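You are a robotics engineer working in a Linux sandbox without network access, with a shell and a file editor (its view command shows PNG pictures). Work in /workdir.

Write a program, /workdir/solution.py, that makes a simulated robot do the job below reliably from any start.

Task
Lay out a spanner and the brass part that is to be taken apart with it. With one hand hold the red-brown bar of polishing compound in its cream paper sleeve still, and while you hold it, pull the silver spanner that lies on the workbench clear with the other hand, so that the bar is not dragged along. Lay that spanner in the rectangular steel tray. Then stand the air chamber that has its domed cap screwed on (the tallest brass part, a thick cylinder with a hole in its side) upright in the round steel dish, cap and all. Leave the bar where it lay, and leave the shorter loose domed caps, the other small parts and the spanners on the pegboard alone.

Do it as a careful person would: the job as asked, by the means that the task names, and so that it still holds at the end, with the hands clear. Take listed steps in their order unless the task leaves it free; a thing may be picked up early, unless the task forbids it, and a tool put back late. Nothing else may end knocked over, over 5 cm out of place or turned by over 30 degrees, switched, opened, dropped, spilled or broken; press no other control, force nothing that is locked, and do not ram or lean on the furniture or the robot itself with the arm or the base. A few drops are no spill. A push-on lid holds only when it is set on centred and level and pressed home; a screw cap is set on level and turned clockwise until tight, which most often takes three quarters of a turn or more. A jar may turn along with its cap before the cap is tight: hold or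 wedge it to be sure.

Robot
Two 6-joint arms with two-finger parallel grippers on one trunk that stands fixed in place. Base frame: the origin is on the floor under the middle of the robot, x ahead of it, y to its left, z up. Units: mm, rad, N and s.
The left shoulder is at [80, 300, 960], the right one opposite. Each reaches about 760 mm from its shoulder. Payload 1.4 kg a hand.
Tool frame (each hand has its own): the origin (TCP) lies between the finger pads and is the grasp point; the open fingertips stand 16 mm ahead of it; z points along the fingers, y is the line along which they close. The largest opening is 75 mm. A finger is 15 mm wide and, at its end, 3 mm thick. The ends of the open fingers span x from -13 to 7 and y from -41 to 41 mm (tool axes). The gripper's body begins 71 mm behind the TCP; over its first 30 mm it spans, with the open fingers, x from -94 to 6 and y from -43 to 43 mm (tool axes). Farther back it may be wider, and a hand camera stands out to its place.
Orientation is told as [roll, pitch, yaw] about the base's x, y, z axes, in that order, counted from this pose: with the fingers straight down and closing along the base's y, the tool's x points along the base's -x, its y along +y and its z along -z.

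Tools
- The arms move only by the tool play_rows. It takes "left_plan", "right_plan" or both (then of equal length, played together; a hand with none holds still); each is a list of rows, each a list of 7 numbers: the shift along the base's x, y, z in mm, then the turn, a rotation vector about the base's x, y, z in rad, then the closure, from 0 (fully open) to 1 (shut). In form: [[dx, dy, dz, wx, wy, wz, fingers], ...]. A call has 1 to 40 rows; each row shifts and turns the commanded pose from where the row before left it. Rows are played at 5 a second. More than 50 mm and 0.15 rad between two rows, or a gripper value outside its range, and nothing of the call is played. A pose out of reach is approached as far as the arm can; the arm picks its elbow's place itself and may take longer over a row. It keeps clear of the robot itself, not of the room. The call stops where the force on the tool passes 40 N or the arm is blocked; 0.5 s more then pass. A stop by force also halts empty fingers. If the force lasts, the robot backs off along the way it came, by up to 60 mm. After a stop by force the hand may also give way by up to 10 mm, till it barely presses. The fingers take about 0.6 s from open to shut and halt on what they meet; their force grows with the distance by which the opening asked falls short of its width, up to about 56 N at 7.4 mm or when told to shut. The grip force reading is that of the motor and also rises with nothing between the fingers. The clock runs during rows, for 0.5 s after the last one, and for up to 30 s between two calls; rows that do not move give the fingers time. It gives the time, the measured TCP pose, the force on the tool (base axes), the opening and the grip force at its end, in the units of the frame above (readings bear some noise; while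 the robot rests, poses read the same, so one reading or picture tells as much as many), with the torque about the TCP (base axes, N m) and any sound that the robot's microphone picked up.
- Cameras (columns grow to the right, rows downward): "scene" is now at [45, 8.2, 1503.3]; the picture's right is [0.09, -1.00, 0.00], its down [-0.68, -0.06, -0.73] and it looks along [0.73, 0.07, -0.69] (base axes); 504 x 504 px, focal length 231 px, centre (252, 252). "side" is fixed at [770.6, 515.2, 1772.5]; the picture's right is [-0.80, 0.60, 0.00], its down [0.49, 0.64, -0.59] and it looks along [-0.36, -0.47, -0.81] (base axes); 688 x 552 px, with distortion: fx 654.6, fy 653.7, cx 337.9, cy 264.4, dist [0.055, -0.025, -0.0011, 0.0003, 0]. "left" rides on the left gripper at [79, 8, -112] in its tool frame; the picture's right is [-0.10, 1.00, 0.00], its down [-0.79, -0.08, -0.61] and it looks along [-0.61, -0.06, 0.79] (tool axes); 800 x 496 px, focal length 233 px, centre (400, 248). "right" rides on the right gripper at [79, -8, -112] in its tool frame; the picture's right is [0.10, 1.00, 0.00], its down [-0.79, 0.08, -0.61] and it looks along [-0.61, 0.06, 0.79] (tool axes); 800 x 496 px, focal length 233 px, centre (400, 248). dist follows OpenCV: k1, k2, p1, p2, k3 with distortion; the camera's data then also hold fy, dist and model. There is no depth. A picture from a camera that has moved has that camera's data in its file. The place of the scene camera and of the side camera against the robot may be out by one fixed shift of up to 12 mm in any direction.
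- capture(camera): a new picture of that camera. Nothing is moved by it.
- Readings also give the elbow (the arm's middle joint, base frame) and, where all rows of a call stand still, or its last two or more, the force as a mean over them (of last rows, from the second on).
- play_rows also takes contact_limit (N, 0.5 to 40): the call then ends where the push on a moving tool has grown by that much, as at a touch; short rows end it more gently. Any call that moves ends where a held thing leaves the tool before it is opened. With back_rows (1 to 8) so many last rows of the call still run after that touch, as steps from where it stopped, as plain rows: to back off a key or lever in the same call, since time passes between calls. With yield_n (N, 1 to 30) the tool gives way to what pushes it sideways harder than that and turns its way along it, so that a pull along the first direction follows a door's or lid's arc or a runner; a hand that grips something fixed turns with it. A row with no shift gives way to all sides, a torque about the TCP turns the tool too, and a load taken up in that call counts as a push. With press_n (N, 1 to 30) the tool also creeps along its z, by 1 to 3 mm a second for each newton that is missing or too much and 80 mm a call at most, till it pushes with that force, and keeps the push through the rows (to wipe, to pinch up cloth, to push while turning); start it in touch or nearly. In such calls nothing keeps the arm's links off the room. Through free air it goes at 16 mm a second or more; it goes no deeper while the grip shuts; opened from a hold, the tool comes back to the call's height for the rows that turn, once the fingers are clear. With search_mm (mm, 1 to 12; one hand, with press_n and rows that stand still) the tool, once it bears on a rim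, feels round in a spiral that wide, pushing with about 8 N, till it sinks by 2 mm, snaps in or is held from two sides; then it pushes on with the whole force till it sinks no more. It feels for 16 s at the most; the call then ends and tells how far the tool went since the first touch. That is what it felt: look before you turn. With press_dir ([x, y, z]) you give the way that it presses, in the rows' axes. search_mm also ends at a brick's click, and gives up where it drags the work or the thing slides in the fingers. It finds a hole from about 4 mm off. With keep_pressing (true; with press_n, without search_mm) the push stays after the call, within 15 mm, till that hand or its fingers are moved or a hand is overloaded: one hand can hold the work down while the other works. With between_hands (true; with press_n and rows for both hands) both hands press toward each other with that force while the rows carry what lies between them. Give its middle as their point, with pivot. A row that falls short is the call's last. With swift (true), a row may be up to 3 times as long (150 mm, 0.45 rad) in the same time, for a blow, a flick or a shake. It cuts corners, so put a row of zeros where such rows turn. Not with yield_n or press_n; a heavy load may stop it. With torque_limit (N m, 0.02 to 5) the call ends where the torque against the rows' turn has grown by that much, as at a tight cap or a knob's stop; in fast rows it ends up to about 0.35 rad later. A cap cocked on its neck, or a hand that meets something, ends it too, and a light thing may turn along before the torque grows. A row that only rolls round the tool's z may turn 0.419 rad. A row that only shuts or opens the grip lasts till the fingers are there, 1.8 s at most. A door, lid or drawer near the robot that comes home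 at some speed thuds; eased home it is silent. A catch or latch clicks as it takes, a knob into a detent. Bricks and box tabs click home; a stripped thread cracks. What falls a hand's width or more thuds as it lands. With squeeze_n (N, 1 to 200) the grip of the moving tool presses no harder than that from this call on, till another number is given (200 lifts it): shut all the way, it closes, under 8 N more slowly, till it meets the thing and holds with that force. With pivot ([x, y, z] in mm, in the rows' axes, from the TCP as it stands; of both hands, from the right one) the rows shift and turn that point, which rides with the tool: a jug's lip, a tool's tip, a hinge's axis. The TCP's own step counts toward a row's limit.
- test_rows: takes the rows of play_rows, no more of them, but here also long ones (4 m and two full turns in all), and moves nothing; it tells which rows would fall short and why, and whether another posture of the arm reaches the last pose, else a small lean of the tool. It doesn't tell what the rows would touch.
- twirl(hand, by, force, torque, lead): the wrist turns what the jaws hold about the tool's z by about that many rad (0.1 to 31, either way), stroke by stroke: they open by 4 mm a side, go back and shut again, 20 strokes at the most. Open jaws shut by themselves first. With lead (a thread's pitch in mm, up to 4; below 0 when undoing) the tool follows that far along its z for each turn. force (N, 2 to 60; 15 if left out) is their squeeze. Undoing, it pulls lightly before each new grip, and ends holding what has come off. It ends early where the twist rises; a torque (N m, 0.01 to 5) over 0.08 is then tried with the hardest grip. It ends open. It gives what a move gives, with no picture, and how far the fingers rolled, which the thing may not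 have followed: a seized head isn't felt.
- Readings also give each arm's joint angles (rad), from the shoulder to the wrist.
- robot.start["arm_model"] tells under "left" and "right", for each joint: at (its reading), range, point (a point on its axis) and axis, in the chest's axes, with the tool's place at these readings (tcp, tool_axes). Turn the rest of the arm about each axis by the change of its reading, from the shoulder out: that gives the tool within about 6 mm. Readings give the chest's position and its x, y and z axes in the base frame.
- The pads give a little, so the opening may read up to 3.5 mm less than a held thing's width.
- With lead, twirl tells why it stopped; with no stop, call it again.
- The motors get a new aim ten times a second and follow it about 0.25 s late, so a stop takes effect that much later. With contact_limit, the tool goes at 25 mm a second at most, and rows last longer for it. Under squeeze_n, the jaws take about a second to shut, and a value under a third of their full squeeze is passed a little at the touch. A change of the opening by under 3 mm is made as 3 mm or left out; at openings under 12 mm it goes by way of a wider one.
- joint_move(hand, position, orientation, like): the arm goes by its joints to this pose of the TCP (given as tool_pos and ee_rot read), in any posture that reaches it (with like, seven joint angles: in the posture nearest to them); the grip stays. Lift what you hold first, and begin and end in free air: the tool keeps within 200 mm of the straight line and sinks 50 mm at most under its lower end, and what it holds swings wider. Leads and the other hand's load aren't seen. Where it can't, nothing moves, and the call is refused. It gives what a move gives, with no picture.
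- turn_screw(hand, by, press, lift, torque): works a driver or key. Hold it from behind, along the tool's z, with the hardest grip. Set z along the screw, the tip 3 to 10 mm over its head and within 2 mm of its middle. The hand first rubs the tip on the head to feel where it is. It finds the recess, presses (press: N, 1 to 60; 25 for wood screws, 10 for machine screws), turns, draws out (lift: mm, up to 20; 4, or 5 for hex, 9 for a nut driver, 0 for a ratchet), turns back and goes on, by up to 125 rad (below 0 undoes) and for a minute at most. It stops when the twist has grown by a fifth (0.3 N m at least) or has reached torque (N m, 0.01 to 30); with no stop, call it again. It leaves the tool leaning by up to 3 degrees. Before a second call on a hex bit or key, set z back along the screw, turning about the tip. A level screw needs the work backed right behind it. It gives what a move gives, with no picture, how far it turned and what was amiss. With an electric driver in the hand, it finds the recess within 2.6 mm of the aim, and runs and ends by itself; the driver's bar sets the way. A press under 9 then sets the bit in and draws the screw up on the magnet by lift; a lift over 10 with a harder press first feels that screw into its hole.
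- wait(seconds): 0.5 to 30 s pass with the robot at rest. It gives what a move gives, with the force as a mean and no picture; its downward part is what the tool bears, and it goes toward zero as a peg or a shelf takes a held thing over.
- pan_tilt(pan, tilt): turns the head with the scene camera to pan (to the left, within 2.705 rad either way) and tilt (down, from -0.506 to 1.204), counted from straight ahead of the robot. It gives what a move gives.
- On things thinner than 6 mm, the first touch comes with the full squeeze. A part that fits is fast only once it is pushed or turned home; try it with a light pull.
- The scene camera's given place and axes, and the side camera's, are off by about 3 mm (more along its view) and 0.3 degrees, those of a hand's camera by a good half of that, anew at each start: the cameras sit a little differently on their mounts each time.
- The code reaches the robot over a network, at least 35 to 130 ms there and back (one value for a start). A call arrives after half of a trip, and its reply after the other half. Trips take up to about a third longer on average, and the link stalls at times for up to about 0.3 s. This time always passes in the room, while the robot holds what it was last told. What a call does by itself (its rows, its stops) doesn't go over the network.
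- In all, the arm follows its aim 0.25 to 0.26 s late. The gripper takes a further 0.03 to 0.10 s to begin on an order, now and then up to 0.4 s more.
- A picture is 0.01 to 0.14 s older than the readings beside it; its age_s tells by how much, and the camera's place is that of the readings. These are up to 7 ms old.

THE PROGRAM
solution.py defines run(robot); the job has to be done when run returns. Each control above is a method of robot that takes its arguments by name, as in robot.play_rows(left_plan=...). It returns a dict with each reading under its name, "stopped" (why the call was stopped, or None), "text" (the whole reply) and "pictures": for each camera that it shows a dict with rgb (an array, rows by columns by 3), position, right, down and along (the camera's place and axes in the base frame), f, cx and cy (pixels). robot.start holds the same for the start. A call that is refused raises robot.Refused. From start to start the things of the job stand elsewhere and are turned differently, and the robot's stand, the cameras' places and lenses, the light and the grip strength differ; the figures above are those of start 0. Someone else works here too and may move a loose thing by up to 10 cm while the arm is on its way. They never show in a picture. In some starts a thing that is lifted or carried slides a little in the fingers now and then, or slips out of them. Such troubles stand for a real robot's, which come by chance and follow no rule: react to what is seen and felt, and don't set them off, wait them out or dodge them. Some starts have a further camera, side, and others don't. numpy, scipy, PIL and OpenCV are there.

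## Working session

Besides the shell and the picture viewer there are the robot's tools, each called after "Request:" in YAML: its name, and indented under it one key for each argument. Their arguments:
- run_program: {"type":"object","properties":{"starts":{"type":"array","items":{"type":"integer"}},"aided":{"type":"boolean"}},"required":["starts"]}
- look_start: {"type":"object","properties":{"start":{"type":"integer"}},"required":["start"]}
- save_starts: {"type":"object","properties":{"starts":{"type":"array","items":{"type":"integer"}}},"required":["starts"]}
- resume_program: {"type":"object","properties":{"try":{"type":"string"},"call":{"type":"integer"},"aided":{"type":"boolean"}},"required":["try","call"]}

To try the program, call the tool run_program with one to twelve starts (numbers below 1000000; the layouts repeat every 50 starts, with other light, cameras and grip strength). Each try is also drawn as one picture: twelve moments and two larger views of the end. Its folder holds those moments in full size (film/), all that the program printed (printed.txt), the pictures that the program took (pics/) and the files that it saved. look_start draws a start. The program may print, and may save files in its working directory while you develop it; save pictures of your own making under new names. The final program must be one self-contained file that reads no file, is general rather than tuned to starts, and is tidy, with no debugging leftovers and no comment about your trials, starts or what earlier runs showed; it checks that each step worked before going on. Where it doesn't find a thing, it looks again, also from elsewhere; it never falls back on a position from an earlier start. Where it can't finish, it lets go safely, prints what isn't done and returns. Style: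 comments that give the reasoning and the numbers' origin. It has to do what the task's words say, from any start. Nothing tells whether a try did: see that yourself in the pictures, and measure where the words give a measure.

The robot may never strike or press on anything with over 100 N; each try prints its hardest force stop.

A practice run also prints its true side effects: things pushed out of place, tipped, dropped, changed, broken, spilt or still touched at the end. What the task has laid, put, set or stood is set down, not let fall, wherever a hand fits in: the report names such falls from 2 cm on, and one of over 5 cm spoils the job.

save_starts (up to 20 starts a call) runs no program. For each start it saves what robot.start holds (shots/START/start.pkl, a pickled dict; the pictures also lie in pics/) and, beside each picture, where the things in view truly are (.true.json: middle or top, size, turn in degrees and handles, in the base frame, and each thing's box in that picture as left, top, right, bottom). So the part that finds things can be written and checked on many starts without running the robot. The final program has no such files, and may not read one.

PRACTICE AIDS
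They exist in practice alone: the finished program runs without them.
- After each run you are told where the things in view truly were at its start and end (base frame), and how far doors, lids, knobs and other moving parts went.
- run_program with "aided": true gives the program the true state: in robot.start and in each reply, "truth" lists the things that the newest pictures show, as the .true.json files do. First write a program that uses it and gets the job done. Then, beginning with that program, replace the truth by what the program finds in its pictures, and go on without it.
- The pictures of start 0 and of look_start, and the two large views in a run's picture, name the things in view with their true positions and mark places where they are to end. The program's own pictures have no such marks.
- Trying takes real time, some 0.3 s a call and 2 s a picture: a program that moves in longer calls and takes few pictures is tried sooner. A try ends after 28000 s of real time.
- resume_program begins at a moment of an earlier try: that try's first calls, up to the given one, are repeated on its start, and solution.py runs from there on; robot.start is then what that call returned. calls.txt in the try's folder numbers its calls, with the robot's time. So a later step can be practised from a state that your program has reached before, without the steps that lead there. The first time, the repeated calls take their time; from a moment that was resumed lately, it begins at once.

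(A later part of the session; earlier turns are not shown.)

```bash
cd /workdir; cat src/c_shapes.py
```

```text
# ---------------------------------------------------------------- the things' shapes
# Sizes were measured in close-up pictures. Each thing's frame has its origin under its middle,
# on the surface that it rests on, and x along its length.

def line(start, end, spacing):
    count = max(2, int(np.linalg.norm(np.subtract(end, start)) / spacing) + 1)
    return np.linspace(start, end, count)


def arc(x, y, radius, start, end, z, spacing):
    count = max(3, int(np.radians(abs(end - start)) * radius / spacing) + 1)
    angle = np.radians(np.linspace(start, end, count))
    return np.column_stack([x + radius * np.cos(angle), y + radius * np.sin(angle), 0 * angle + z])


def rectangle(half_x, half_y, corner, z, spacing):
    """A rectangle with round corners, counter-clockwise."""
    bends = [arc(sx * (half_x - corner), sy * (half_y - corner), corner, a, a + 90, z, spacing)
             for sx, sy, a in ((1, 1, 0), (-1, 1, 90), (-1, -1, 180), (1, -1, 270))]
    sides = [line(bends[i - 1][-1], bends[i][0], spacing)[:-1] for i in range(4)]
    return np.concatenate([part for pair in zip(sides, bends) for part in pair])


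def lattice(xs, ys, zs):
    return np.column_stack(combinations(xs, ys, zs)).astype(float)


# Colours as ranges of (brightness, red over green, green over blue), in natural logs, less
# those of the bare bench nearby. They span what the head and hand cameras show of each.
GROUND = ((-0.6, -0.05, -0.2), (0.15, 0.05, 0.1))
CREAM = ((0.35, -0.08, -0.15), (1.4, 0.1, 0.15))
RED_BROWN = ((-0.6, 0.15, -0.1), (0.5, 0.8, 0.25))
STEEL = ((0.25, -0.15, -0.3), (1.6, 0.1, 0.03))
DULL_STEEL = ((-0.2, -0.15, -0.45), (1.4, 0.1, -0.03))
BRASS = ((-1.1, 0.08, 0.1), (0.0, 0.4, 0.55))
COLOUR_SLACK = np.array([0.15, 0.05, 0.08])


class Shape:
    """What a thing looks like, and the room that it takes.

    edges    polylines that show in a picture
    feet     counter-clockwise polylines that show only on the side that faces the camera
    patches  pairs of points and the colour to be seen there
    solid    points that fill the thing, for keeping clear of it
    period   the turn about z after which it looks the same; 0 for a round thing
    """

    def __init__(self, edges, patches, solid, period, feet=()):
        lines = list(edges) + list(feet)
        self.points = np.concatenate([(c[1:] + c[:-1]) / 2 for c in lines])
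        self.tangents = unit(np.concatenate([np.diff(c, axis=0) for c in lines]))
        self.is_foot = np.arange(len(self.points)) >= sum(len(c) - 1 for c in edges)
        self.patches, self.solid, self.period = patches, solid, period
        self.middle = (solid.min(0) + solid.max(0)) / 2
        self.lengthwise = EX if period else UP

    def underside(self, T):
        """How high the thing's lowest point is above the bench."""
        return apply(T, self.solid)[:, 2].min() - BENCH

    def yaw_range(self, T):
        """A round thing that has fallen over is no longer the same all round."""
        return self.period or 2 * np.pi * (T[2, 2] < 0.9)

    def varied(self, T, steps):
        """Poses from rows of a shift and a turn about the thing's middle."""
        return moved(T @ pose(self.middle), steps[:, :3], steps[:, 3:]) @ pose(-self.middle)

    def facing(self, poses, eye):
        """The poses in which the edges and patches are drawn for this eye."""
        return poses

    def contour(self, poses, eye, every):
        """Points on the edges at these poses, their directions, and which of them show."""
        turned = np.swapaxes(axes(poses), -1, -2)
        points, tangents = apply(poses, self.points[::every]), self.tangents[::every] @ turned
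        outward = np.cross(self.tangents[::every], UP) @ turned
        return points, tangents, ~self.is_foot[::every] | (dot(outward, eye - points) > 0)


class TurnedShape(Shape):
    """A domed part turned about its z. It is drawn for an eye on its -x side and follows the
    eye round; the dome's outline also tips to stay square to the line of sight."""

    def __init__(self, edges, patches, solid, dome_height, dome_radius):
        self.dome_centre = dome_height * UP
        dome = arc(0, 0, dome_radius, -90, 90, 0, 3)[:, ::-1] + self.dome_centre
        super().__init__(edges + [dome], patches, solid, 0)
        self.on_dome = np.arange(len(self.points)) > len(self.points) - len(dome)

    def facing(self, poses, eye):
        axis = poses[:, :3, 2]
        side = unit(np.cross(axis, place(poses) - eye))
        return pose(place(poses), np.stack([np.cross(side, axis), side, axis], 2))

    def contour(self, poses, eye, every):
        poses = self.facing(poses, eye)
        points, tangents, shown = super().contour(poses, eye, every)
        centre = apply(poses, self.dome_centre[None])
        sight, side = unit(centre[:, 0] - eye), poses[:, :3, 1]
        tipped = np.stack([sight, side, np.cross(sight, side)], 1)
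        dome = self.on_dome[::every]
        points[:, dome] = centre + (self.points[::every][dome] - self.dome_centre) @ tipped
        tangents[:, dome] = self.tangents[::every][dome] @ tipped
        return points, tangents, shown


def spanner_shape():
    # 174 long: a ring of 21 x 9 at -x, a shaft 12.5 wide whose middle is 3.8 above the bench,
    # and a head of 30 x 6.5 whose 13 jaw is set at 15 degrees.
    x = np.arange(-66, 62, 2.5)
    half_width = np.interp(x, (-66, -45, 25, 48, 61), (6.4, 5.9, 6.4, 7.1, 9))
    shaft = [np.column_stack([x, s * half_width, 0 * x + 3.8]) for s in (1, -1)]
    ring = [arc(-76.5, 0, 10.5, 0, 360, 8, 2), arc(-76.5, 0, 7.2, 0, 360, 9, 2)]
    ring_feet = [arc(-76.5, 0, 10.5, 45, 315, 0.3, 2), arc(-76.5, 0, 7.2, 360, 0, 0.3, 2)]
    head = pose((74.5, 0, 0), about(UP, np.radians(15)))
    jaws = [apply(head, line(start, (-1.9, s * 6.6, 6.5), 2))
            for s in (1, -1) for start in ((-5.3, 0, 6.5), (12, s * 6.6, 6.5))]
    cheeks, cheek_feet = [[apply(head, arc(0, 0, 15, *span, z, 2))
                           for span in ((33, 135), (-135, -33))] for z in (5.5, 0.3)]
    edges = shaft + ring + jaws + cheeks
    along = np.linspace(-55, 55, 8)
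    patches = [(lattice(along, [0], [5]), STEEL), (lattice(along, [-19, 19], [2]), GROUND)]
    return Shape(edges, patches, np.concatenate(edges + ring_feet)[::2], 2 * np.pi,
                 ring_feet + cheek_feet)


def bar_shape():
    # 120 x 36 x 26; the sleeve ends 36 short of the +x end.
    return Shape([rectangle(60, 18, 1.5, 25.5, 3), line((24, -18, 26), (24, 18, 26), 3)],
                 [(lattice([-52, -30, -8, 15], [-11, 0, 11], [26]), CREAM),
                  (lattice([33, 50], [-9, 0, 9], [26]), RED_BROWN)],
                 lattice(np.linspace(-60, 60, 21), np.linspace(-18, 18, 7), [2, 10, 18, 26]),
                 2 * np.pi, feet=[rectangle(60, 18, 1.5, 0.5, 6)])


def tray_shape():
    # 170 x 115 x 22 over the rim.
    return Shape([rectangle(84.5, 57, 13, 21.5, 4)],
                 [(lattice([-50, -17, 17, 50], [-25, 0, 25], [12]), STEEL)],
                 np.concatenate([rectangle(84, 56.5, 13, z, 4) for z in (2, 12, 22)]), np.pi)


def dish_shape():
    # 150 across and 42 high.
    return Shape([arc(0, 0, 74.5, 0, 360, 41.5, 4)],
                 [(lattice([-35, 0, 35], [-35, 0, 35], [42]), DULL_STEEL),
                  (arc(0, 0, 95, 0, 360, 30, 40), GROUND)],
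                 np.concatenate([arc(0, 0, 74, 0, 360, z, 4) for z in (2, 16, 29, 42)]), 0)


def chamber_shape():
    # A body of 30 x 42 with a flange at its foot, and on it a cap 25 across with a knurled band;
    # 87 high in all.
    flanks = [line((0, s * r, z0), (0, s * r, z1), 2.5) for s in (1, -1)
              for r, z0, z1 in ((14.6, 2, 42), (12.5, 42, 74))]
    bands = [arc(0, 0, r, 100, 260, z, 3)
             for r, z in ((15, 0.5), (15, 3.5), (14.2, 42), (13.8, 49.5), (13.8, 52.5))]
    solid = np.concatenate([arc(0, 0, 15 if z < 80 else 7, 0, 360, z, 6)
                            for z in np.linspace(0, 87, 12)])
    patches = [(lattice([0], [-6, 6], [0, 12, 24, 36]), BRASS),
               (lattice([0], [-5, 5], [48, 58, 68]), BRASS),
               (lattice([0], [-26, 26], [0, 15, 30, 45]), GROUND)]
    return TurnedShape(flanks + bands, patches, solid, 74.5, 13)


SHAPES = {"bar": bar_shape(), "spanner": spanner_shape(), "tray": tray_shape(),
          "dish": dish_shape(), "chamber": chamber_shape()}


# ---------------------------------------------------------------- finding things

# edges   how well the picture's edges fit the pose       score   the same times the colours' fit
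Sighting = namedtuple("Sighting", "pose edges score")


def likeness(shape, views, poses, slack):
    """How well the views' edges follow the shape's at each pose: 0 by chance, near 1 at best.

    Edges count up to about slack mm away. What no view shows counts as chance.
    """
    every = max(1, int(slack))
    total, shown, full = np.zeros(len(poses)), np.zeros(len(poses)), np.ones(len(poses))
    for view in views:
        eye = place(view.camera)
        distance = np.linalg.norm(place(poses).mean(0) - eye)
        field = view.edges(0.4 * slack * view.focal / distance)
        for first in range(0, len(poses), 4000):
            part = slice(first, first + 4000)
            points, tangents, facing = shape.contour(poses[part], eye, every)
            uv = view.project(points)
            du, dv = np.moveaxis(view.project(points + tangents) - uv, -1, 0)
            found = sample(field, uv)
            agree = (found[..., 0] * (dv * dv - du * du) - found[..., 1] * 2 * du * dv)
            total[part] += dot(agree / (du * du + dv * dv + 1e-9), facing)
            shown[part] += dot(found[..., 2], facing)
            full[part] = facing.sum(1)
    return total / np.maximum(shown, 0.6 * full * len(views))


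def patch_fit(view, poses, points, colours):
    """How many of the points show a colour in the given range, and how many are in view."""
    uv = view.project(apply(poses, points))
    ground = sample(view.ground, BenchMap.cell_of(place(poses)))
    colour = sample(view.colour, uv) - ground[:, None]
    excess = (colour - np.clip(colour, *colours)) / COLOUR_SLACK
    free = sample(view.free, uv)
    return dot(np.exp(-np.minimum(dot(excess, excess), 20)), free), free.sum(1)


def colour_fit(shape, views, poses):
    """From 0 to 1: how well the shape's patches have their colours at each pose."""
    # A thing that is off the bench is in the tray or the dish, and has no bare bench beside it.
    on_bench = shape.underside(poses[0]) < 2
    patches = [patch for patch in shape.patches if on_bench or patch[1] is not GROUND]
    fit = 1.0
    for patch in patches:
        right, shown = np.sum([patch_fit(view, shape.facing(poses, place(view.camera)), *patch)
                               for view in views], 0)
        fit = fit * right / (shown + 1e-3)
    return fit ** (1 / len(patches))


def climb(merit, best, moves, slacks):
    """Pattern search for the row of numbers with the highest merit(rows, slack)."""
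    pattern = np.transpose(combinations(*[(0, -1, 1)] * len(moves))) @ moves
    for slack in slacks:
        for _ in range(8):
            tries = best + pattern * slack * 0.7
            choice = merit(tries, slack).argmax()
            best = tries[choice]
            if choice == 0:
                break
    return best


def polish(shape, views, start, doubt=0.0):
    """The pose near start at which the edges fit best, less that doubt for each mm away."""
    # A turn of 1/60 rad moves a thing's outline by about 1 mm.
    moves = [np.r_[EX, 0, 0, 0], np.r_[EY, 0, 0, 0]]
    if shape.yaw_range(start):
        moves.append(np.r_[0, 0, 0, UP / 60])
        if shape.underside(start) > 2:
            # What lies off the bench may be at any height, and have one end up on a rim.
            crosswise = unit(np.cross(UP, axes(start) @ shape.lengthwise))
            moves += [np.r_[UP, 0, 0, 0], np.r_[0, 0, 0, crosswise / 60]]

    def merit(steps, slack):
        return (likeness(shape, views, shape.varied(start, steps), slack)
                - doubt * np.linalg.norm(steps[:, :3], axis=1))

    best = shape.varied(start, climb(merit, np.zeros(6), moves, (4, 2, 1, 0.5, 0.25))[None])
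    edges = likeness(shape, views, best, 0.25)[0]
    return Sighting(best[0], edges, edges * colour_fit(shape, views, best)[0])


def search(shape, views, about_there, reach):
    """Sightings of a thing that rests as in about_there, within reach of that in x and y.

    The first view proposes poses, by colours and then by edges; all views together judge them.
    """
    step, view = 5.0, views[0]
    x, y = combinations(*[np.arange(-r, r + 1, step) for r in reach])
    shifts = np.column_stack([x, y, np.zeros((len(x), 4))])
    # Where bare bench shows at the thing's middle, no turn of it needs trying.
    core = shape.middle + lattice([-3, 3], [-3, 3], [0])
    bare, shown = patch_fit(view, shape.varied(about_there, shifts), core, GROUND)
    shifts = shifts[(bare < 0.9 * shown) | (np.hypot(x, y) < 2 * step)]
    # Turns of 0.13 rad move the ends of the longest things by no more than a step.
    yaws = np.arange(0, max(shape.yaw_range(about_there), 0.1), 0.13)
    poses = np.concatenate([shape.varied(about_there, shifts + np.r_[0, 0, 0, yaw * UP])
                            for yaw in yaws])
    tint = np.concatenate([colour_fit(shape, [view], part)
                           for part in np.array_split(poses, len(poses) // 5000 + 1)])
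    shortlist = np.argsort(-tint)[:10000]
    poses = poses[shortlist]
    scores = likeness(shape, [view], poses, step) * tint[shortlist]
    middles = place(poses @ pose(shape.middle))
    # Either end may be the one in front: the ends differ only in small details.
    ends = np.outer([0, np.pi] if yaws[-1] > np.pi else [0], np.r_[0, 0, 0, UP])
    found = []
    for _ in range(5):
        best = scores.argmax()
        scores[np.linalg.norm(middles - middles[best], axis=1) < 15] = -1
        found += [polish(shape, views, start) for start in shape.varied(poses[best], ends)]
    return found
```

```bash
cd /workdir; cat src/d_arm.py
```

```text
# ---------------------------------------------------------------- the arms

DOWN = np.diag([-1.0, 1.0, -1.0])   # the tool's axes with the fingers straight down
WIDEST, EMPTY = 75.0, 7.0           # the fingers' opening at most, and with nothing between them


def leaning(yaw, pitch, tilt=0):
    """Tool axes, from degrees: the fingers point down, are pitched toward the heading yaw, and
    the line along which they close is tilted out of level."""
    angles = np.stack(np.broadcast_arrays(yaw, tilt, -np.asarray(pitch)), -1)
    return Rotation.from_euler("ZXY", angles, degrees=True).as_matrix() @ DOWN


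def beads(start, end, count, radius):
    """A row of spheres as (x, y, z, radius)."""
    centres = np.moveaxis(np.linspace(start, end, count), 0, -2)
    return np.concatenate([centres, np.full(centres.shape[:-1] + (1,), radius)], -1)


def swollen(points, radius):
    return np.column_stack([points, np.full(len(points), radius)])


def carried(T, spheres):
    centres = apply(T, spheres[:, :3])
    return np.concatenate([centres, np.broadcast_to(spheres[:, 3:], centres.shape[:-1] + (1,))], -1)


def hand_parts(opening):
    """The two fingers, the gripper's body and the camera as spheres in the tool frame.

    A finger is a triangular plate that widens from x = -13..7 at its tip to -94..7 at its root.
    """
    rows = ((13, -10, 2, 3), (3, -19, 3, 4), (-8, -28, 3, 5), (-20, -39, 3, 6),
            (-33, -62, 4, 9), (-48, -81, 4, 13))
    fingers = [np.concatenate([beads((back, s * (opening / 2 + r), z),
                                     (7 - r, s * (opening / 2 + r), z), count, r)
                               for z, back, count, r in rows]) for s in (1, -1)]
    body = [beads((-76, y, -78), (-12, y, -78), 3, 21) for y in (-28, 0, 28)]
    motor = beads((-44, 0, -105), (-44, 0, -170), 3, 34)
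    camera = [beads((5, 0, -113), (60, 0, -113), 4, 11), beads((88, -7, -113), (88, 7, -113), 2, 19)]
    return fingers + [np.concatenate(body + [motor]), np.concatenate(camera)]


class Arm:
    """One arm: its geometry, how far its readings are off, and its plain moves."""

    # Lengths and joint ranges as in robot.start["arm_model"]. The angles are counted as turn of
    # the shoulder, lean of the upper arm, elbow, and the wrist's pitch, swing and roll.
    UPPER, FORE, CRANK, WRIST = 264.0, np.hypot(245, 60), np.arctan2(60, 245), 74.0
    WRIST_TO_TCP = np.array([44.0, 0, 166.2])
    # The elbow keeps a bend of 0.25 rad, which leaves 4 mm of reach to make up for its sag.
    LOWEST = np.array([-2.5, -1.536, CRANK + 0.25, -1.536, -1.536, -2.059])
    HIGHEST = np.array([2.5, 2.059, 3.054, 1.536, 1.536, 2.059])

    def __init__(self, robot, hand):
        self.robot, self.hand, self.side = robot, hand, HANDS[hand]
        self.base = np.array([60, 300 * self.side, 960.0])
        self.shift, self.spin = np.zeros((2, 3))    # from the pose as read to the true one
        self.closure = 0.0
        self.load = None        # the name of what is carried
        self.first_seat = None  # its pose in the tool frame when it was gripped
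        self.seat = None        # the same as last seen
        self.note(robot.start)

    def note(self, reply):
        lean = Rotation.from_euler("xyz", reply[self.hand + "_ee_rot"]).as_matrix()
        self.read = pose(reply[self.hand + "_tool_pos"], lean @ DOWN)
        self.opening = reply[self.hand + "_opening"]

    def heading(self, tcp):
        offset = place(tcp) - self.base
        return about(UP, np.arctan2(offset[..., 1], offset[..., 0]))

    def corrected(self, tcp, sign=1):
        """The true pose for one as read, or with sign -1 the other way round. The error in
        angle stays much the same when it is turned along with the shoulder."""
        return moved(tcp, sign * self.shift, self.heading(tcp) @ (sign * self.spin))

    @property
    def tcp(self):
        return self.corrected(self.read)

    def is_truly_at(self, tcp):
        self.shift, spin = np.split(step_to(self.read, tcp), 2)
        self.spin = spin @ self.heading(self.read)

    def joints(self, tcp):
        """The joint angles for true poses. Out of reach, the elbow comes out straight."""
        read = self.corrected(tcp, -1)
        x, z = read[..., :3, 0], read[..., :3, 2]
        wrist = place(read) - axes(read) @ self.WRIST_TO_TCP - self.base
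        yaw = np.arctan2(wrist[..., 1], wrist[..., 0])
        ahead = about(UP, yaw)[..., 0]
        swing = np.arcsin(np.clip(dot(z, np.cross(UP, ahead)), -1, 1))
        pitch = np.arctan2(dot(z, ahead), z[..., 2]) % (2 * np.pi)
        out = dot(wrist, ahead) - 20 - self.WRIST * np.sin(pitch)
        high = wrist[..., 2] - self.WRIST * np.cos(pitch)
        bend = np.arccos(np.clip((out ** 2 + high ** 2 - self.UPPER ** 2 - self.FORE ** 2)
                                 / (2 * self.UPPER * self.FORE), -1, 1))
        lean = np.arctan2(out, high) - np.arctan2(self.FORE * np.sin(bend),
                                                  self.UPPER + self.FORE * np.cos(bend))
        unrolled = np.cos(pitch)[..., None] * ahead - np.sin(pitch)[..., None] * UP
        roll = np.arctan2(dot(np.cross(unrolled, x), z), dot(unrolled, x))
        elbow = bend + self.CRANK
        return np.stack([yaw, lean, elbow, pitch - lean - elbow, swing, roll], -1)

    def leeway(self, joints):
        """How far the nearest joint is from its limit."""
        return np.minimum(joints - self.LOWEST, self.HIGHEST - joints).min(-1)

    def posture(self, joints):
        """The true tool poses at these joint angles, and the links as rows of spheres."""
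        yaw, lean, elbow, bow, swing, roll = np.moveaxis(joints, -1, 0)
        ahead, pitch = about(UP, yaw)[..., 0], lean + elbow + bow

        def ray(angle):
            return np.sin(angle)[..., None] * ahead + np.cos(angle)[..., None] * UP

        at_shoulder = self.base + 20 * ahead
        at_elbow = at_shoulder + self.UPPER * ray(lean)
        at_bow = at_elbow + self.FORE * ray(lean + elbow - self.CRANK)
        at_wrist = at_bow + self.WRIST * ray(pitch)
        z = np.cos(swing)[..., None] * ray(pitch) + np.sin(swing)[..., None] * np.cross(UP, ahead)
        unrolled = ray(pitch + np.pi / 2)
        x = np.cos(roll)[..., None] * unrolled + np.sin(roll)[..., None] * np.cross(z, unrolled)
        tool = np.stack([x, np.cross(z, x), z], -1)
        # The links' radii include 8 mm for their places being known less well than the hand's.
        links = [beads(at_shoulder, at_elbow, 5, 48), beads(at_elbow, at_bow, 6, 45),
                 beads(at_wrist, at_wrist - 45 * unrolled, 2, 40)]
        return self.corrected(pose(at_wrist + tool @ self.WRIST_TO_TCP, tool)), links

    def spheres(self, joints, opening):
        tcp, links = self.posture(joints)
        return np.concatenate([carried(tcp, np.concatenate(hand_parts(opening)))] + links, -2)

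    def play(self, steps, closures=None, **options):
        """Play rows of six numbers, with the present closure unless others are given."""
        closures = [self.closure] * len(steps) if closures is None else closures
        rows = np.column_stack([steps, closures]).tolist()
        for first in range(0, len(rows), 40):
            reply = self.robot.play_rows(**{self.hand + "_plan": rows[first:first + 40]}, **options)
            self.note(reply)
            if self.load and self.opening < EMPTY:
                raise Setback(f"the {self.load} has slipped out")
            if reply["stopped"]:
                raise Setback(reply["stopped"])

    def follow(self, path, pace, pause=0):
        """Follow true poses at up to pace mm a row. The rows start from the pose as read, so the
        lead that the command has over the soft joints is kept."""
        path = np.concatenate([self.read[None], self.corrected(path, -1)])
        shift, spin = apart(path[:-1], path[1:])
        progress = np.r_[0, np.cumsum(np.maximum(shift / pace, spin / min(0.13, pace / 200)))]
        path = path[np.searchsorted(progress, np.linspace(0, progress[-1], int(progress[-1]) + 2))]
        self.play(np.pad(step_to(path[:-1], path[1:]), ((0, pause), (0, 0))))

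    def line_to(self, goal, pace=15):
        """A straight move, and a row's rest in which the joints creep to their place."""
        self.follow(between(self.tcp, goal, np.linspace(0, 1, 200)), pace, pause=1)

    def distance(self, goal, way):
        return dot(place(self.tcp) - place(goal), way)

    def withdraw(self, way, distance):
        """Friction swallows up to 30 mm when the arm turns back, so the rest is asked for again."""
        start = self.tcp
        for _ in range(5):
            if self.distance(start, way) < distance - 6:
                self.line_to(moved(start, distance * way), 12)

    def align(self, goal, way, tolerance):
        """Bring the hand onto the line that leads from the goal along way."""
        for _ in range(6):
            aim = moved(goal, self.distance(goal, way) * way)
            shift, spin = apart(self.tcp, aim)
            if shift < tolerance and spin < tolerance / 80:
                break
            self.line_to(between(self.tcp, aim, 0.8))

    def descend(self, goal, way, until):
        """Come down the line that leads from the goal along way, until that far before the goal
        or until something bears the hand. Returns the distance left.

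        The force reading jumps with the joints' friction, so a touch is told by the hand falling
        behind its command instead; the arm gives by about 1 mm for 0.4 N. Friction swallows up
        to 30 mm at the outset, and after that up to half of a step.
        """
        left, behind, under_way = self.distance(goal, way), 0, False
        while left > until + 1.5 and behind < (30 if not under_way else 7 if left < 6 else 13):
            step, before = min(np.clip(left / 2, 5, 20), left - until), self.tcp
            # Steering a hand that is held up would only wind up its joints.
            start = before if under_way and behind > 3 else moved(goal, left * way)
            self.line_to(moved(start, -step * way), 10)
            lag = step + 2 * self.distance(before, UP) / way[2]
            left, behind = self.distance(goal, way), max(behind + lag, 0) * (under_way or lag > 0)
            under_way |= lag <= 0
        return left

    def set_fingers(self, opening, squeeze=200):
        """The fingers go by 6 mm a row, so that they nudge a thing into line and don't knock it."""
        count = int(abs(opening - self.opening) / 6) + 1
        openings = np.r_[np.linspace(self.opening, opening, count + 1)[1:], [opening] * 3]
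        closures = np.clip(1 - openings / WIDEST, 0, 1)
        self.closure = closures[-1]
        self.play(np.zeros((len(closures), 6)), closures, squeeze_n=squeeze)
```

```bash
cd /workdir; cat src/e_plan.py
```

```text
# ---------------------------------------------------------------- choosing grips and paths

# poses    tool poses in the thing's frame        held     the same once the fingers have shut
# costs    how awkward each of them is            pinch    where the pads bear, in the tool frame
# width    of the thing between the pads          opening  of the fingers on their way in
# squeeze  in N                                   stand_off, lift   the free way before and after
Grips = namedtuple("Grips", "poses held costs pinch width opening squeeze stand_off lift")
TIPS, PADS = np.array([-3, 0, 12.0]), np.array([-4, 0, 0.0])


def across(offset, yaw, pitch, tilt, middle, tip_height, opening):
    """Grips on a long thing whose middle is at that height, at offsets along it."""
    tool = leaning(yaw, pitch, tilt)
    poses = pose(np.outer(offset, EX) + middle * UP - tool @ TIPS, tool)
    # Each is slid in the fingers' plane until the lowest corner of a fingertip is at its height.
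    lowest = apply(poses, lattice((-13, 7), (-opening / 2, opening / 2), [16]))[..., 2].min(1)
    rise = UP - tool[:, 2:, 1] * tool[:, :, 1]
    return moved(poses, rise * ((tip_height - lowest) / rise[:, 2])[:, None])


def bar_grips():
    # Beyond a tilt of 25 degrees the upper fingertip would land on the bar, not beside it.
    offset, yaw, pitch, tilt = combinations(np.linspace(-48, 48, 5), (0, 180),
                                            np.arange(-30, 51, 10), np.linspace(-24, 24, 9))
    poses = across(offset, yaw, pitch, tilt, 15, 5, 62)
    costs = (offset / 70) ** 2 + (tilt / 12) ** 2 + ((pitch - 15) / 50) ** 2
    return Grips(poses, poses, costs, TIPS, 36, 62, 14, 65, 0)


def spanner_grips():
    # The fingertips go down to the bench, as the shaft is only 5 thick. Far out, the wrist can't
    # stand square to a spanner that lies crosswise; the shutting fingers then swivel it into line.
    # They ride up on it ever more easily as that angle grows, hence its steep cost.
    offset, yaw, pitch, tilt, swivel = combinations(
        np.linspace(-45, 45, 7), (0, 180), np.arange(-24, 49, 8), (-6, 0, 6), np.arange(-32, 33, 8))
    costs = (offset / 30) ** 2 + (tilt / 4) ** 2 + ((pitch - 10) / 40) ** 2 + (swivel / 10) ** 2
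    return Grips(across(offset, yaw + swivel, pitch, tilt, 4, 0, 20),
                 across(offset, yaw, pitch, tilt, 4, 0, 20), costs, TIPS, 12.5, 48, 40, 55, 45)


def chamber_grips():
    # The body is taken rather than the cap, and deep rather than with the fingertips; shallow
    # grips and steep pitches are there for a chamber that has fallen over.
    height, depth, yaw, pitch = combinations((30, 64), (0, 8), np.arange(0, 360, 15),
                                             np.arange(-90, 101, 10))
    tool = leaning(yaw, pitch)
    poses = pose(np.outer(height, UP) - tool @ PADS - tool[:, :, 2] * depth[:, None], tool)
    costs = 2 * (height > 42) + depth / 8 + ((pitch - 35) / 30) ** 2
    return Grips(poses, poses, costs, PADS, 28, 60, 25, 90, 55)


GRIPS = {"bar": bar_grips(), "spanner": spanner_grips(), "chamber": chamber_grips()}
HOMES = {"spanner": "tray", "chamber": "dish"}
# Where they come to rest, in the frame of their home. The spanner is longer than the tray and
# fits only along a diagonal. The floors are 4 and 14 above the bench.
RESTS = {"spanner": pose(4 * UP, about(UP, np.radians([30, -30, 150, -150]))),
         "chamber": pose(14 * UP, about(UP, np.radians(np.arange(0, 360, 15))))}
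TOPPLED = pose((-43, 0, 14.5), about(EY, np.pi / 2))   # the chamber on its side
RELAY = 6.0     # the cost of setting a thing down on the way to take it anew
NOTHING = np.zeros((0, 3))


def way_out(tcp):
    """The direction in the fingers' plane that is midway between upward and back along them."""
    y, z = tcp[..., :3, 1], tcp[..., :3, 2]
    return unit(UP - y[..., 2:] * y - z)


def backed_off(tcp, distance):
    return moved(tcp, distance * way_out(tcp))


def specks(name, poses):
    """The named thing at these poses, as spheres of no size."""
    return carried(poses, swollen(SHAPES[name].solid[::4], 0))


def gap_to_points(spheres, tree, horizon=90):
    return (tree.query(spheres[..., :3], distance_upper_bound=horizon)[0] - spheres[..., 3]).min(-1)


def gap_to_spheres(spheres, others):
    flat = spheres.reshape(-1, 4)
    gaps = [(cdist(part[:, :3], others[:, :3]) - others[:, 3]).min(1) - part[:, 3]
            for part in np.array_split(flat, len(flat) // 10000 + 1)]
    return np.concatenate(gaps).reshape(spheres.shape[:-1]).min(-1)


def tightness(gap):
    """The cost of passing something by that many mm."""
    return np.where(gap > 2, 4 * np.maximum(1 - gap / 20, 0) ** 2, np.inf)


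class Room:
    """Where everything is, and what the arms can do there."""

    def __init__(self, arms):
        self.arms = arms
        self.things = {}
        self.clutter = cKDTree(NOTHING)
        self.front_edge = None  # the x at which the bench begins
        self.berth = 20         # the robot stops its arms when they are about this close
        self.tried = []         # tool poses that have been gone for; a second try takes another

    def other(self, arm):
        return next(a for a in self.arms if a is not arm)

    def solid(self, name):
        in_hand = [arm.tcp @ arm.seat for arm in self.arms if arm.load == name]
        return apply(in_hand[0] if in_hand else self.things[name], SHAPES[name].solid)

    def gaps(self, spheres, without=None):
        """How far sets of spheres stay from the known things and from the clutter, whose
        outline is drawn some 8 mm too wide."""
        points = [self.solid(name) for name in self.things if name != without]
        return (gap_to_points(spheres, cKDTree(np.concatenate(points + [NOTHING]))),
                gap_to_points(spheres, self.clutter) + 8)

    def gap_to_arm(self, spheres, arm):
        return gap_to_spheres(spheres, arm.spheres(arm.joints(arm.tcp), arm.opening)) - self.berth

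    def strain(self, arm, name, tcps, alone=False, roughly=False):
        """The cost of having the open hand at each pose round the named thing, of coming there
        and of lifting from there; infinite where that can't be done.

        Alone, the other arm is left out; roughly, only the joints' ranges are minded.
        """
        grips = GRIPS[name]
        joints = arm.joints(np.stack([tcps, backed_off(tcps, grips.stand_off),
                                      moved(tcps, grips.lift * UP)]))
        leeway = arm.leeway(joints).min(0)
        able = leeway > 0.02
        costs = np.where(able, 3 * np.maximum(1 - leeway / 0.3, 0) ** 2, np.inf)
        if roughly or not able.any():
            return costs
        for tried in self.tried:
            # 40 mm or 0.3 rad away, most of this cost is gone.
            costs += 1.5 * np.exp(-(((tcps - tried) / (0.4, 0.4, 0.4, 40)) ** 2).sum((-1, -2)))
        spheres = arm.spheres(joints[:, able], grips.opening)
        gap, to_clutter = self.gaps(spheres, name)
        if not alone:
            gap = np.minimum(gap, self.gap_to_arm(spheres, self.other(arm)))
        # The fingertips may touch the bench; the rest must keep off it.
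        height = spheres[..., 2] - spheres[..., 3] - BENCH
        gap = np.minimum(gap, np.where((spheres[..., 3] < 5) & (height > -8), 20, height).min(-1))
        # Clutter may be lower than it seems, so it makes a pose dear but doesn't rule it out.
        costs[able] += tightness(gap.min(0)) + 2 * np.maximum(1 - to_clutter.min(0) / 15, 0) ** 2
        return costs

    def taking(self, arm, name, alone=False):
        """The cost of each grip on the thing as it lies now."""
        grips = GRIPS[name]
        tcps = self.things[name] @ grips.poses
        costs = grips.costs + self.strain(arm, name, tcps, alone)
        swivelled = np.isfinite(costs) & (grips.poses != grips.held).any((1, 2))
        if swivelled.any():
            after = tcps[swivelled] @ np.linalg.inv(grips.held[swivelled])
            costs[swivelled] += tightness(np.minimum(*self.gaps(specks(name, after), name)) - 5)
        return costs

    def rests(self, name):
        return self.things[HOMES[name]] @ RESTS[name]

    def homing(self, arm, name, held):
        """The cost of putting the thing home with each of these grips."""
        kinds, kind = np.unique(held, axis=0, return_inverse=True)
        return self.strain(arm, name, self.rests(name)[:, None] @ kinds, alone=True).min(0)[kind]

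    def waysides(self, name):
        """Free spots on the bench where the thing may be set down to be taken anew, and the cost
        of bringing it home from each."""
        grips = GRIPS[name]
        x, y, yaw = combinations(np.arange(360, 561, 40), np.arange(-360, 361, 45), np.arange(12))
        spots = pose(np.column_stack([x, y, 0 * x + BENCH]), about(UP, yaw * np.pi / 6))
        points = specks(name, spots)
        gap = np.minimum(*self.gaps(points, name))
        spots = spots[(gap > 25) & (np.percentile(points[..., 0], 15, axis=1) > self.front_edge)]
        onward = np.full(len(spots), np.inf)
        for arm in self.arms:
            homing = grips.costs + self.homing(arm, name, grips.held)
            best = np.argsort(homing)[:12]
            again = self.strain(arm, name, spots[:, None] @ grips.poses[best], alone=True)
            onward = np.minimum(onward, RELAY + (again + homing[best]).min(1))
        return spots[np.isfinite(onward)], onward[np.isfinite(onward)]

    def bringing(self, arm, name, alone=False):
        """The cost of each grip for taking the thing home, if need be by way of a wayside."""
        held = GRIPS[name].held
        taking = self.taking(arm, name, alone)
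        able = np.flatnonzero(np.isfinite(taking))
        costs = np.full(len(held), np.inf)
        if len(able):
            costs[able] = taking[able] + self.homing(arm, name, held[able])
        if costs.min() > taking.min() + RELAY:
            spots, onward = self.waysides(name)
            for grip in able[np.argsort(taking[able])[:200]]:
                aside = self.strain(arm, name, spots @ held[grip], roughly=True) + onward
                costs[grip] = min(costs[grip], taking[grip] + aside.min(initial=np.inf))
        return costs

    def share_out(self):
        """Which arm is to hold the bar, and how, so that the other can get at the spanner."""
        def room_taken(arm, name, chosen):
            tcps = self.things[name] @ GRIPS[name].poses[chosen]
            if name == "spanner":
                tcps = np.stack([tcps, backed_off(tcps, GRIPS[name].stand_off)])
            return arm.spheres(arm.joints(tcps), GRIPS[name].opening)

        least, best = np.inf, None
        for holder in self.arms:
            puller = self.other(holder)
            holds = self.taking(holder, "bar", alone=True)
            pulls = self.bringing(puller, "spanner", alone=True)
            able = np.flatnonzero(np.isfinite(pulls))
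            pulling = room_taken(puller, "spanner", able)
            for hold in np.argsort(holds):
                hopeful = holds[hold] + pulls[able] < least
                if not hopeful.any():
                    break
                gap = gap_to_spheres(pulling[:, hopeful], room_taken(holder, "bar", hold)).min(0)
                costs = holds[hold] + pulls[able][hopeful] + tightness(gap - self.berth - 4)
                if costs.min() < least:
                    least, best = costs.min(), (holder, hold)
        if best is None:
            raise NoRoom("the bar and the spanner can't be reached together")
        return best

    def pull_goal(self, arm):
        """Where to draw the held spanner to, level over the bench: away from the bar, rather
        toward the tray, and as far as there is room for, 120 mm at most."""
        heading, length = combinations(np.arange(16) * np.pi / 8, (0, 30, 60, 90, 120))
        pulls = about(UP, heading)[..., 0] * length[:, None]
        paths = moved(arm.tcp, np.linspace(0, 1, 13)[:, None, None] * pulls)
        joints = arm.joints(np.concatenate([paths, moved(paths[-1:], GRIPS["spanner"].lift * UP)]))
        # At the outset things or a joint's limit may be close; they only must not get closer.
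        gaps, leeway = self.clearance(arm, joints, bench=False), arm.leeway(joints)
        free = ((gaps >= np.minimum(gaps[0] - 1, 20)).all(0)
                & (leeway >= np.minimum(leeway[0], 0.1)).all(0))
        ends = specks("spanner", paths[-1] @ arm.seat)
        free &= np.percentile(ends[..., 0], 15, axis=1) > self.front_edge
        from_bar = gap_to_points(ends, cKDTree(self.solid("bar")), np.inf)
        from_tray = np.linalg.norm(place(paths[-1]) - place(self.things["tray"]), axis=1)
        return paths[-1, np.argmax(np.where(free, from_bar + length / 2 - from_tray / 2, -np.inf))]

    def clearance(self, arm, joints, bench=True):
        """How far the arm and its load stay from everything."""
        spheres = arm.spheres(joints, arm.opening)
        if arm.load:
            load = specks(arm.load, arm.posture(joints)[0] @ arm.seat)
            spheres = np.concatenate([spheres, load], -2)
        gaps = [*self.gaps(spheres, arm.load), self.gap_to_arm(spheres, self.other(arm))]
        return np.min(gaps + [(spheres[..., 2] - spheres[..., 3]).min(-1) - BENCH] * bench, 0)

    def path(self, arm, goal):
        """True poses from the hand to the goal: straight lines in joint space, by way of two
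        postures that are drawn at random, mostly higher and nearer than the ends."""
        ends = arm.joints(np.array([arm.tcp, goal]))
        at_ends = np.minimum(self.clearance(arm, ends), 30) - 2
        random = np.random.default_rng(0)
        best, least = None, np.inf
        for spread in (0, 0.05, 0.1, 0.2, 0.3, 0.45, 0.6):
            swerve = random.normal((0, -1, 0.3, 0.5, 0, 0), 0.7, (40 if spread else 1, 2, 6))
            shares = random.uniform(0, 0.3, swerve.shape[:2] + (1,))
            ways = np.clip(ends + shares * (ends[::-1] - ends) + spread * swerve,
                           np.minimum(arm.LOWEST + 0.03, ends.min(0)),
                           np.maximum(arm.HIGHEST - 0.03, ends.max(0)))
            for first, second in ways:
                corners = np.array([ends[0], first, second, ends[1]])
                # 0.03 rad at a joint moves the hand by 20 mm at most.
                progress = np.r_[0, np.cumsum(abs(np.diff(corners, axis=0)).max(1) + 1e-6)]
                if 100 * progress[-1] > least:
                    continue
                along = interp1d(progress, corners, axis=0)
                joints = along(np.linspace(0, progress[-1], int(progress[-1] / 0.03) + 2))
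                # The hand trails its command by up to 20 mm, so 30 are asked for on the way.
                way = np.linalg.norm(place(arm.posture(joints)[0])[:, None]
                                     - place(np.array([arm.tcp, goal])), axis=2)
                gap = self.clearance(arm, joints)
                lack = (np.minimum((at_ends + 0.15 * way).min(1), 30) - gap).max()
                cost = 100 * progress[-1] + 8 * max(lack, 0)
                if cost < least and gap.min() > min(6, at_ends.min() - 2):
                    best, least, least_lack = along(np.linspace(0, progress[-1], 600)), cost, lack
            if best is not None and least_lack < 2:
                break
        if best is None:
            raise NoRoom(f"no way is free for the {arm.hand} hand")
        return arm.posture(best)[0]
```

```bash
cd /workdir; head -c 29000 src/f_job.py
```

```text
# ---------------------------------------------------------------- the job

# From the lookouts, each of these scores lies between a thing's own and that of look-alikes.
SURE = {"bar": 0.3, "spanner": 0.27, "tray": 0.3, "dish": 0.27, "chamber": 0.13}
FAINT = 0.22        # close up, a thing's edges fit by 0.35 or more, and those of others by chance
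TRIES = 12
# How far a held thing commonly sits from where it was aimed at: along its length, along the
# closing line, square to both, and askew about that last direction (rad).
SEAT_PLAY = {"spanner": np.array([10, 3, 1.5, 0.05]), "chamber": np.array([10, 2, 7, 0.02])}


def lies_at(name, T, rest):
    """Whether a thing at T is down on what bears it at the pose rest, and stands as it should.
    Heights are known to about 5 mm, while a rim would keep it up by 18 at least."""
    rise = apply(T, SHAPES[name].solid) - apply(rest, SHAPES[name].solid)
    return (rise[:, 2].max() < 10 and dot(T[2, :3], rest[2, :3]) > np.cos(0.2)
            and np.hypot(*(place(T) - place(rest))[:2]) < 30)


class Job:
    def __init__(self, robot):
        self.robot = robot
        self.arms = [Arm(robot, hand) for hand in HANDS]
        self.room = Room(self.arms)
        self.things = self.room.things
        self.bench = None
        self.holder = None          # the arm that is holding the bar
        self.pulled = False         # whether the spanner has been pulled clear
        self.touched = set()        # what the fingers have been at, and may have upset
        self.placed = set()         # what has been set down in its home, not let fall into it

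    # ------------------------------------------------------------ seeing

    def capture(self, camera):
        return View(self.robot.capture(camera=camera)["pictures"][camera])

    def hide_arms(self, view, own=None):
        for arm in self.arms:
            parts = [carried(arm.tcp, part) for part in hand_parts(arm.opening)]
            parts = parts[:3] if arm is own else parts + arm.posture(arm.joints(arm.tcp))[1]
            for spheres in parts:
                view.hide(spheres)

    def hide_nearer(self, view, name):
        """Leave out the parts of other things that may cover the named one, such as a rim."""
        distances = {other: np.linalg.norm(self.room.solid(other) - place(view.camera), axis=1)
                     for other in self.things}
        for other in set(distances) - {name}:
            nearer = distances[other] < np.percentile(distances[name], 10)
            for sphere in swollen(self.room.solid(other)[nearer], 6):
                view.hide(sphere[None])

    def head_view(self):
        view = self.capture("scene")
        self.hide_arms(view)
        self.bench.learn_ground(view)
        return view

    def hand_view(self, arm):
        """A picture by the hand's camera, which also shows where the hand and its load are."""
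        view = self.capture(arm.hand)
        mount = np.linalg.inv(arm.read) @ view.camera
        view.camera = arm.tcp @ mount
        if arm.load:
            self.measure_seat(arm, view)
            view.hide(swollen(self.room.solid(arm.load), 0))
        self.hide_arms(view, arm)
        # A right match correlates by 0.45 to 0.9. Without one, the last correction stands.
        for guess in (np.zeros(6), None) if arm.spin.any() else (None,):
            fix, match = self.bench.register(view, place(arm.tcp), guess)
            if match > 0.4:
                arm.is_truly_at(moved(arm.tcp, fix[:3], fix[3:]))
            view.camera = arm.tcp @ mount
            if match > 0.4:
                break
        self.bench.learn_ground(view)
        return view

    def measure_seat(self, arm, view):
        """Find how the load sits in the fingers, where it may have slid or swung."""
        # The fingers cover the spanner's far end, but the chamber shows well against them.
        for part in hand_parts(arm.opening)[2 * (arm.load == "chamber"):3]:
            view.hide(carried(arm.tcp, part))
        self.hide_nearer(view, arm.load)
        shape, pinch, play = SHAPES[arm.load], GRIPS[arm.load].pinch, SEAT_PLAY[arm.load]
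        along = axes(arm.first_seat) @ shape.lengthwise
        directions = np.array([along, EY, np.cross(along, EY)])
        last_along = axes(arm.seat) @ shape.lengthwise
        last_swing = np.arctan2(np.cross(along, last_along)[1], dot(along, last_along))

        def seats(rows):
            turned = pose(pinch, about(EY, rows[:, 4]) @ about(directions[2], rows[:, 3]))
            return turned @ pose(rows[:, :3] @ directions - pinch) @ arm.first_seat

        def merit(rows, slack):
            # A swing toward the camera barely shows, so it is believed only on good evidence.
            # Seen end on, a shape would fit any one sharp edge, so swings end at 0.55 rad.
            doubt = (0.02 * abs(rows[:, :4] / play).sum(1) + (abs(rows[:, 4]) > 0.55)
                     + np.minimum(abs(rows[:, 4] - last_swing) / 2, 0.1))
            return likeness(shape, [view], arm.tcp @ seats(rows), slack) - doubt

        # Glints run along both things and make false peaks, so several are climbed.
        slides = np.transpose(combinations(np.arange(-36, 37, 2), [0], [0], [0],
                                           np.linspace(-0.51, 0.51, 35)))
        peaks = []
        for deep, askew in ((0, 0), (1, 0), (-1, 0), (2, 0), (-2, 0), (0, 1.5), (0, -1.5)):
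            rows = slides + np.r_[(0, 0, deep, askew) * play, 0]
            peaks.append(climb(merit, rows[merit(rows, 1.5).argmax()],
                               np.diag([1.5, 1, 1.5, 0.025, 0.025]), (1.5, 0.8, 0.3)))
        seat = seats(np.array(peaks))[merit(np.array(peaks), 0.3).argmax()]
        if likeness(shape, [view], (arm.tcp @ seat)[None], 0.3)[0] > FAINT:
            arm.seat = seat

    def look(self, arm, name):
        """Find the named thing anew from close by. It is a setback if it isn't where it was."""
        view, shape, before = self.hand_view(arm), SHAPES[name], self.things[name]
        self.hide_nearer(view, name)
        if sample(view.free, view.project(apply(before, shape.points))).mean() < 0.4:
            return
        # Close up, steel mirrors the dark gripper, so the edges alone decide. Someone may have
        # moved the thing by 100 mm.
        found = polish(shape, [view], before, doubt=0.005)
        rival = max(search(shape, [view], before, (120, 120)), key=lambda s: s.edges)
        if rival.edges > 1.2 * found.edges:
            found = rival
        if found.edges < FAINT:
            raise Setback(f"the {name} isn't where it was")
        self.things[name] = found.pose
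        shift, spin = apart(before, found.pose)
        if shift > 20 or spin > 0.2:
            raise Setback(f"the {name} has moved")

    def haunts(self, name):
        """Where and how the named thing may be, as a pose and a reach around it."""
        middle, whole_bench = pose((530, 0, BENCH)), (220, 600)
        yield middle, whole_bench
        if name in self.touched and name in HOMES:
            home = pose(place(self.things[HOMES[name]] @ RESTS[name][0]))
            yield home, (70, 70)
            if name == "chamber":
                yield middle @ TOPPLED, whole_bench
                yield home @ TOPPLED, (40, 40)
            else:
                yield moved(home, 10 * UP), (130, 130)

    def spot(self, name, views, thorough):
        """Whether the views show the named thing; its pose is then noted."""
        shape = SHAPES[name]
        found = [polish(shape, views, self.things[name])] if name in self.things else []
        # The pose that is already known has the benefit of the doubt.
        found = [s._replace(score=1.15 * s.score) for s in found]
        for first in range(len(views) if thorough else 1):
            for about_there, reach in self.haunts(name):
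                found += search(shape, views[first:] + views[:first], about_there, reach)
            best = max(found, key=lambda s: s.score)
            if best.score > SURE[name] * (1.5 if first < len(views) - 1 and thorough else 1):
                self.things[name] = best.pose
                return True
        return False

    def find(self, wanted, views=()):
        """Find all things anew from the lookouts, and look from further in and further out while
        one of the wanted is missing. An arm that holds something stays where it is."""
        views = list(views)
        missing = [name for name in SHAPES if name not in self.placed.difference(wanted)
                   and not any(arm.load == name for arm in self.arms)
                   and not (self.holder and name == "bar")]
        for distance in (300, 140, 480):
            lookers = [arm for arm in self.arms if arm is not self.holder]
            for arm in lookers:
                if not arm.load:
                    self.travel(arm, self.lookout(arm, distance))
            views = (views or [self.head_view()]) + [self.hand_view(arm) for arm in lookers]
            missing = [name for name in missing if not self.spot(name, views, name in wanted)]
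            missing = [name for name in missing if name in wanted]
            if not missing:
                return views
        raise NoRoom(f"the {missing[0]} is nowhere to be seen")

    def survey(self):
        """Map the bench with the arms out of the way, and find all that is on it."""
        for arm in self.arms:
            # The hands may start as low as the bench top, just before its edge.
            arm.line_to(moved(arm.tcp, (1015 - place(arm.tcp)[2]) * UP), 40)
            aside = pose((190, 570 * arm.side, 1040), leaning(65 * arm.side, 12))
            arm.follow(arm.posture(np.linspace(*arm.joints(np.array([arm.tcp, aside])), 300))[0], 40)
        self.robot.pan_tilt(pan=0, tilt=0.45)
        view = self.capture("scene")
        self.bench = BenchMap(view)
        views = self.find(SHAPES, [view])
        self.room.clutter = cKDTree(self.bench.clutter(views, map(self.room.solid, SHAPES)))
        self.room.front_edge = np.percentile(self.bench.cells[self.bench.bare][:, 0], 0.5)

    def is_home(self, name):
        return name in self.placed and lies_at(name, self.things[name], self.room.rests(name)[0])

    # ------------------------------------------------------------ moving

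    @staticmethod
    def lookout(arm, distance=300):
        """High enough to be clear of everything; the camera then sees most of the bench."""
        return pose((430, distance * arm.side, 1100), leaning(0, 28))

    def travel(self, arm, goal):
        shift, spin = apart(arm.tcp, goal)
        if shift > 20 or spin > 0.1:
            arm.follow(self.room.path(arm, goal), 22 if arm.load else 32)

    # ------------------------------------------------------------ handling

    def take(self, arm, name, grip):
        grips = GRIPS[name]

        def target():
            return self.things[name] @ grips.poses[grip]

        self.room.tried.append(target())
        arm.set_fingers(grips.opening)
        self.travel(arm, backed_off(target(), grips.stand_off))
        self.look(arm, name)
        way = way_out(target())
        arm.align(target(), way, 6)
        self.touched.add(name)
        if arm.descend(target(), way, 24) > 34:
            raise Setback(f"something is in the way to the {name}")
        self.look(arm, name)
        arm.align(target(), way, 3)
        # The flat spanner needs the fingertips right down on what it lies on.
        feel = name == "spanner" and SHAPES[name].underside(self.things[name]) < 8
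        if arm.descend(target(), way, -12 if feel else 0) > 8:
            raise Setback(f"the fingers don't get down to the {name}")
        if (grips.poses[grip] != grips.held[grip]).any():
            # Another 7 N or so keep them there while they swivel it.
            arm.play(np.tile(np.r_[-6 * way, 0, 0, 0], (3, 1)))
        self.placed.discard(name)
        arm.set_fingers(0, grips.squeeze)
        if abs(arm.opening - grips.width) > 5.5:
            raise Setback(f"the fingers missed the {name}")
        if name in HOMES:
            # The fingers centre the thing between them, but not in their own plane.
            miss = place(np.linalg.inv(target()) @ arm.tcp) * (1, 0, 1)
            arm.load = name
            arm.seat = arm.first_seat = moved(np.linalg.inv(grips.held[grip]), -miss)

    @staticmethod
    def let_go(arm, name):
        grips = GRIPS[name]
        arm.load = None
        arm.set_fingers(max(grips.opening, arm.opening))
        arm.withdraw(way_out(arm.tcp), grips.stand_off)

    def hold_bar(self):
        holder, grip = self.room.share_out()
        self.take(holder, "bar", grip)
        self.holder = holder

    def release_bar(self):
        if self.holder:
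            holder, self.holder = self.holder, None
            self.let_go(holder, "bar")
            self.travel(holder, self.lookout(holder))

    def pull_clear(self, arm):
        """Draw the spanner away from the bar with the fingertips just off the bench."""
        self.holder.note(self.robot.wait(seconds=0.5))
        if self.holder.opening < EMPTY:
            self.let_go(arm, "spanner")
            raise NoRoom("the bar is no longer held")
        arm.withdraw(UP, 12)
        arm.line_to(self.room.pull_goal(arm), 12)

    def lift(self, arm):
        """Raise the load to the height at which it is carried, just over the rims."""
        arm.withdraw(UP, GRIPS[arm.load].lift - SHAPES[arm.load].underside(arm.tcp @ arm.seat))

    def fetch(self, name):
        """Take the thing up with the arm that suits best, which is returned."""
        bar_needed = name == "spanner" and not self.pulled
        if bar_needed and not self.holder:
            self.hold_bar()
        # Even once the spanner is clear, the bar is kept hold of unless that hand does far better.
        costs = {arm: self.room.bringing(arm, name, arm is self.holder) + 3 * (arm is self.holder)
                 for arm in self.arms if not (bar_needed and arm is self.holder)}
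        arm = min(costs, key=lambda a: costs[a].min())
        if np.isinf(costs[arm].min()):
            raise NoRoom(f"there is no grip that would bring the {name} to the {HOMES[name]}")
        if arm is self.holder:
            self.release_bar()
        self.take(arm, name, costs[arm].argmin())
        if bar_needed:
            self.pull_clear(arm)
        self.lift(arm)
        return arm

    def put(self, arm):
        """Set the load down in its home or, if this grip can't, where it can be taken anew."""
        name = arm.load
        grips, home, rests = GRIPS[name], HOMES[name], RESTS[name]
        self.pulled = True
        self.hand_view(arm)
        grip = np.linalg.inv(arm.seat)
        costs = self.room.strain(arm, name, self.things[home] @ rests @ grip)
        if np.isinf(costs.min()):
            home, (rests, onward) = None, self.room.waysides(name)
            costs = (self.room.strain(arm, name, rests @ grip) + onward
                     + np.linalg.norm(place(rests) - place(arm.tcp), axis=1) / 100)
        if np.isinf(costs.min(initial=np.inf)):
            raise NoRoom(f"there is no room to set the {name} down")

        def rest():
            return self.things.get(home, pose()) @ rests[costs.argmin()]

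        def target():
            return rest() @ np.linalg.inv(arm.seat)

        self.room.tried.append(target())
        self.travel(arm, moved(target(), (grips.lift + 5) * UP))
        for tolerance, until in ((4, grips.lift - 15), (1.5, -15)):
            if home:
                self.look(arm, home)
            else:
                self.hand_view(arm)
            arm.align(target(), UP, tolerance)
            left = arm.descend(target(), UP, until)
        self.hand_view(arm)
        if left < until + 2 or not lies_at(name, arm.tcp @ arm.seat, rest()):
            raise Setback(f"the {name} has not come to rest")
        # Taking the push off first keeps the opening fingers from dragging the tray.
        arm.play([np.r_[8 * UP, 0, 0, 0]])
        self.things[name] = moved(rest(), (place(arm.tcp @ arm.seat) - place(rest())) * (1, 1, 0))
        if home:
            self.placed.add(name)
        self.let_go(arm, name)
        self.look(arm, name)
        self.travel(arm, self.lookout(arm))

    # ------------------------------------------------------------ the course of the job

    def recover(self, name, setback):
        """Get the hands clear of the bench, and take stock anew."""
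        for arm in self.arms:
            if arm.load and arm.opening > EMPTY:
                self.lift(arm)
            elif arm is not self.holder:
                arm.load = None
                if place(arm.tcp)[2] < BENCH + 110:
                    self.let_go(arm, name)
        if isinstance(setback, NoRoom):
            self.release_bar()
        self.find([name, HOMES[name]] + ["bar"] * (not self.pulled))

    def bring_home(self, name):
        setback = None
        for _ in range(TRIES):
            try:
                if setback:
                    self.recover(name, setback)
                    setback = None
                if not self.is_home(name):
                    self.put(next((a for a in self.arms if a.load), None) or self.fetch(name))
                if self.is_home(name):
                    self.release_bar()
                    return
            except Setback as trouble:
                print(f"Trying again: {trouble}.")
                setback = trouble
        raise GiveUp(setback or f"the {name} doesn't stay as it is put")

    def leave(self):
        """Let go of whatever is still held, once something bears it, and get the hands clear."""
        for arm in self.arms:
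            with suppress(Setback):
                if arm.load:
                    arm.descend(moved(arm.tcp, -300 * UP), UP, 0)
            with suppress(Setback):
                if arm.load or place(arm.tcp)[2] < BENCH + 110:
                    self.let_go(arm, arm.load or "bar")
            with suppress(Setback):
                self.travel(arm, self.lookout(arm))


def run(robot):
    job = Job(robot)
    try:
        job.survey()
        job.bring_home("spanner")
        with suppress(Setback):
            job.find([])
        job.bring_home("chamber")
        print("Done: the spanner lies in the tray and the chamber stands in the dish.")
    except (Setback, GiveUp, robot.Refused) as reason:
        job.leave()
        undone = [f"the {name} is not in the {home}"
                  for name, home in HOMES.items() if not job.is_home(name)]
        print(f"Not done, as {reason}: {' and '.join(undone)}.")
```

```bash
cd /workdir; tail -c +29001 src/f_job.py
```

```text
(no output)
```

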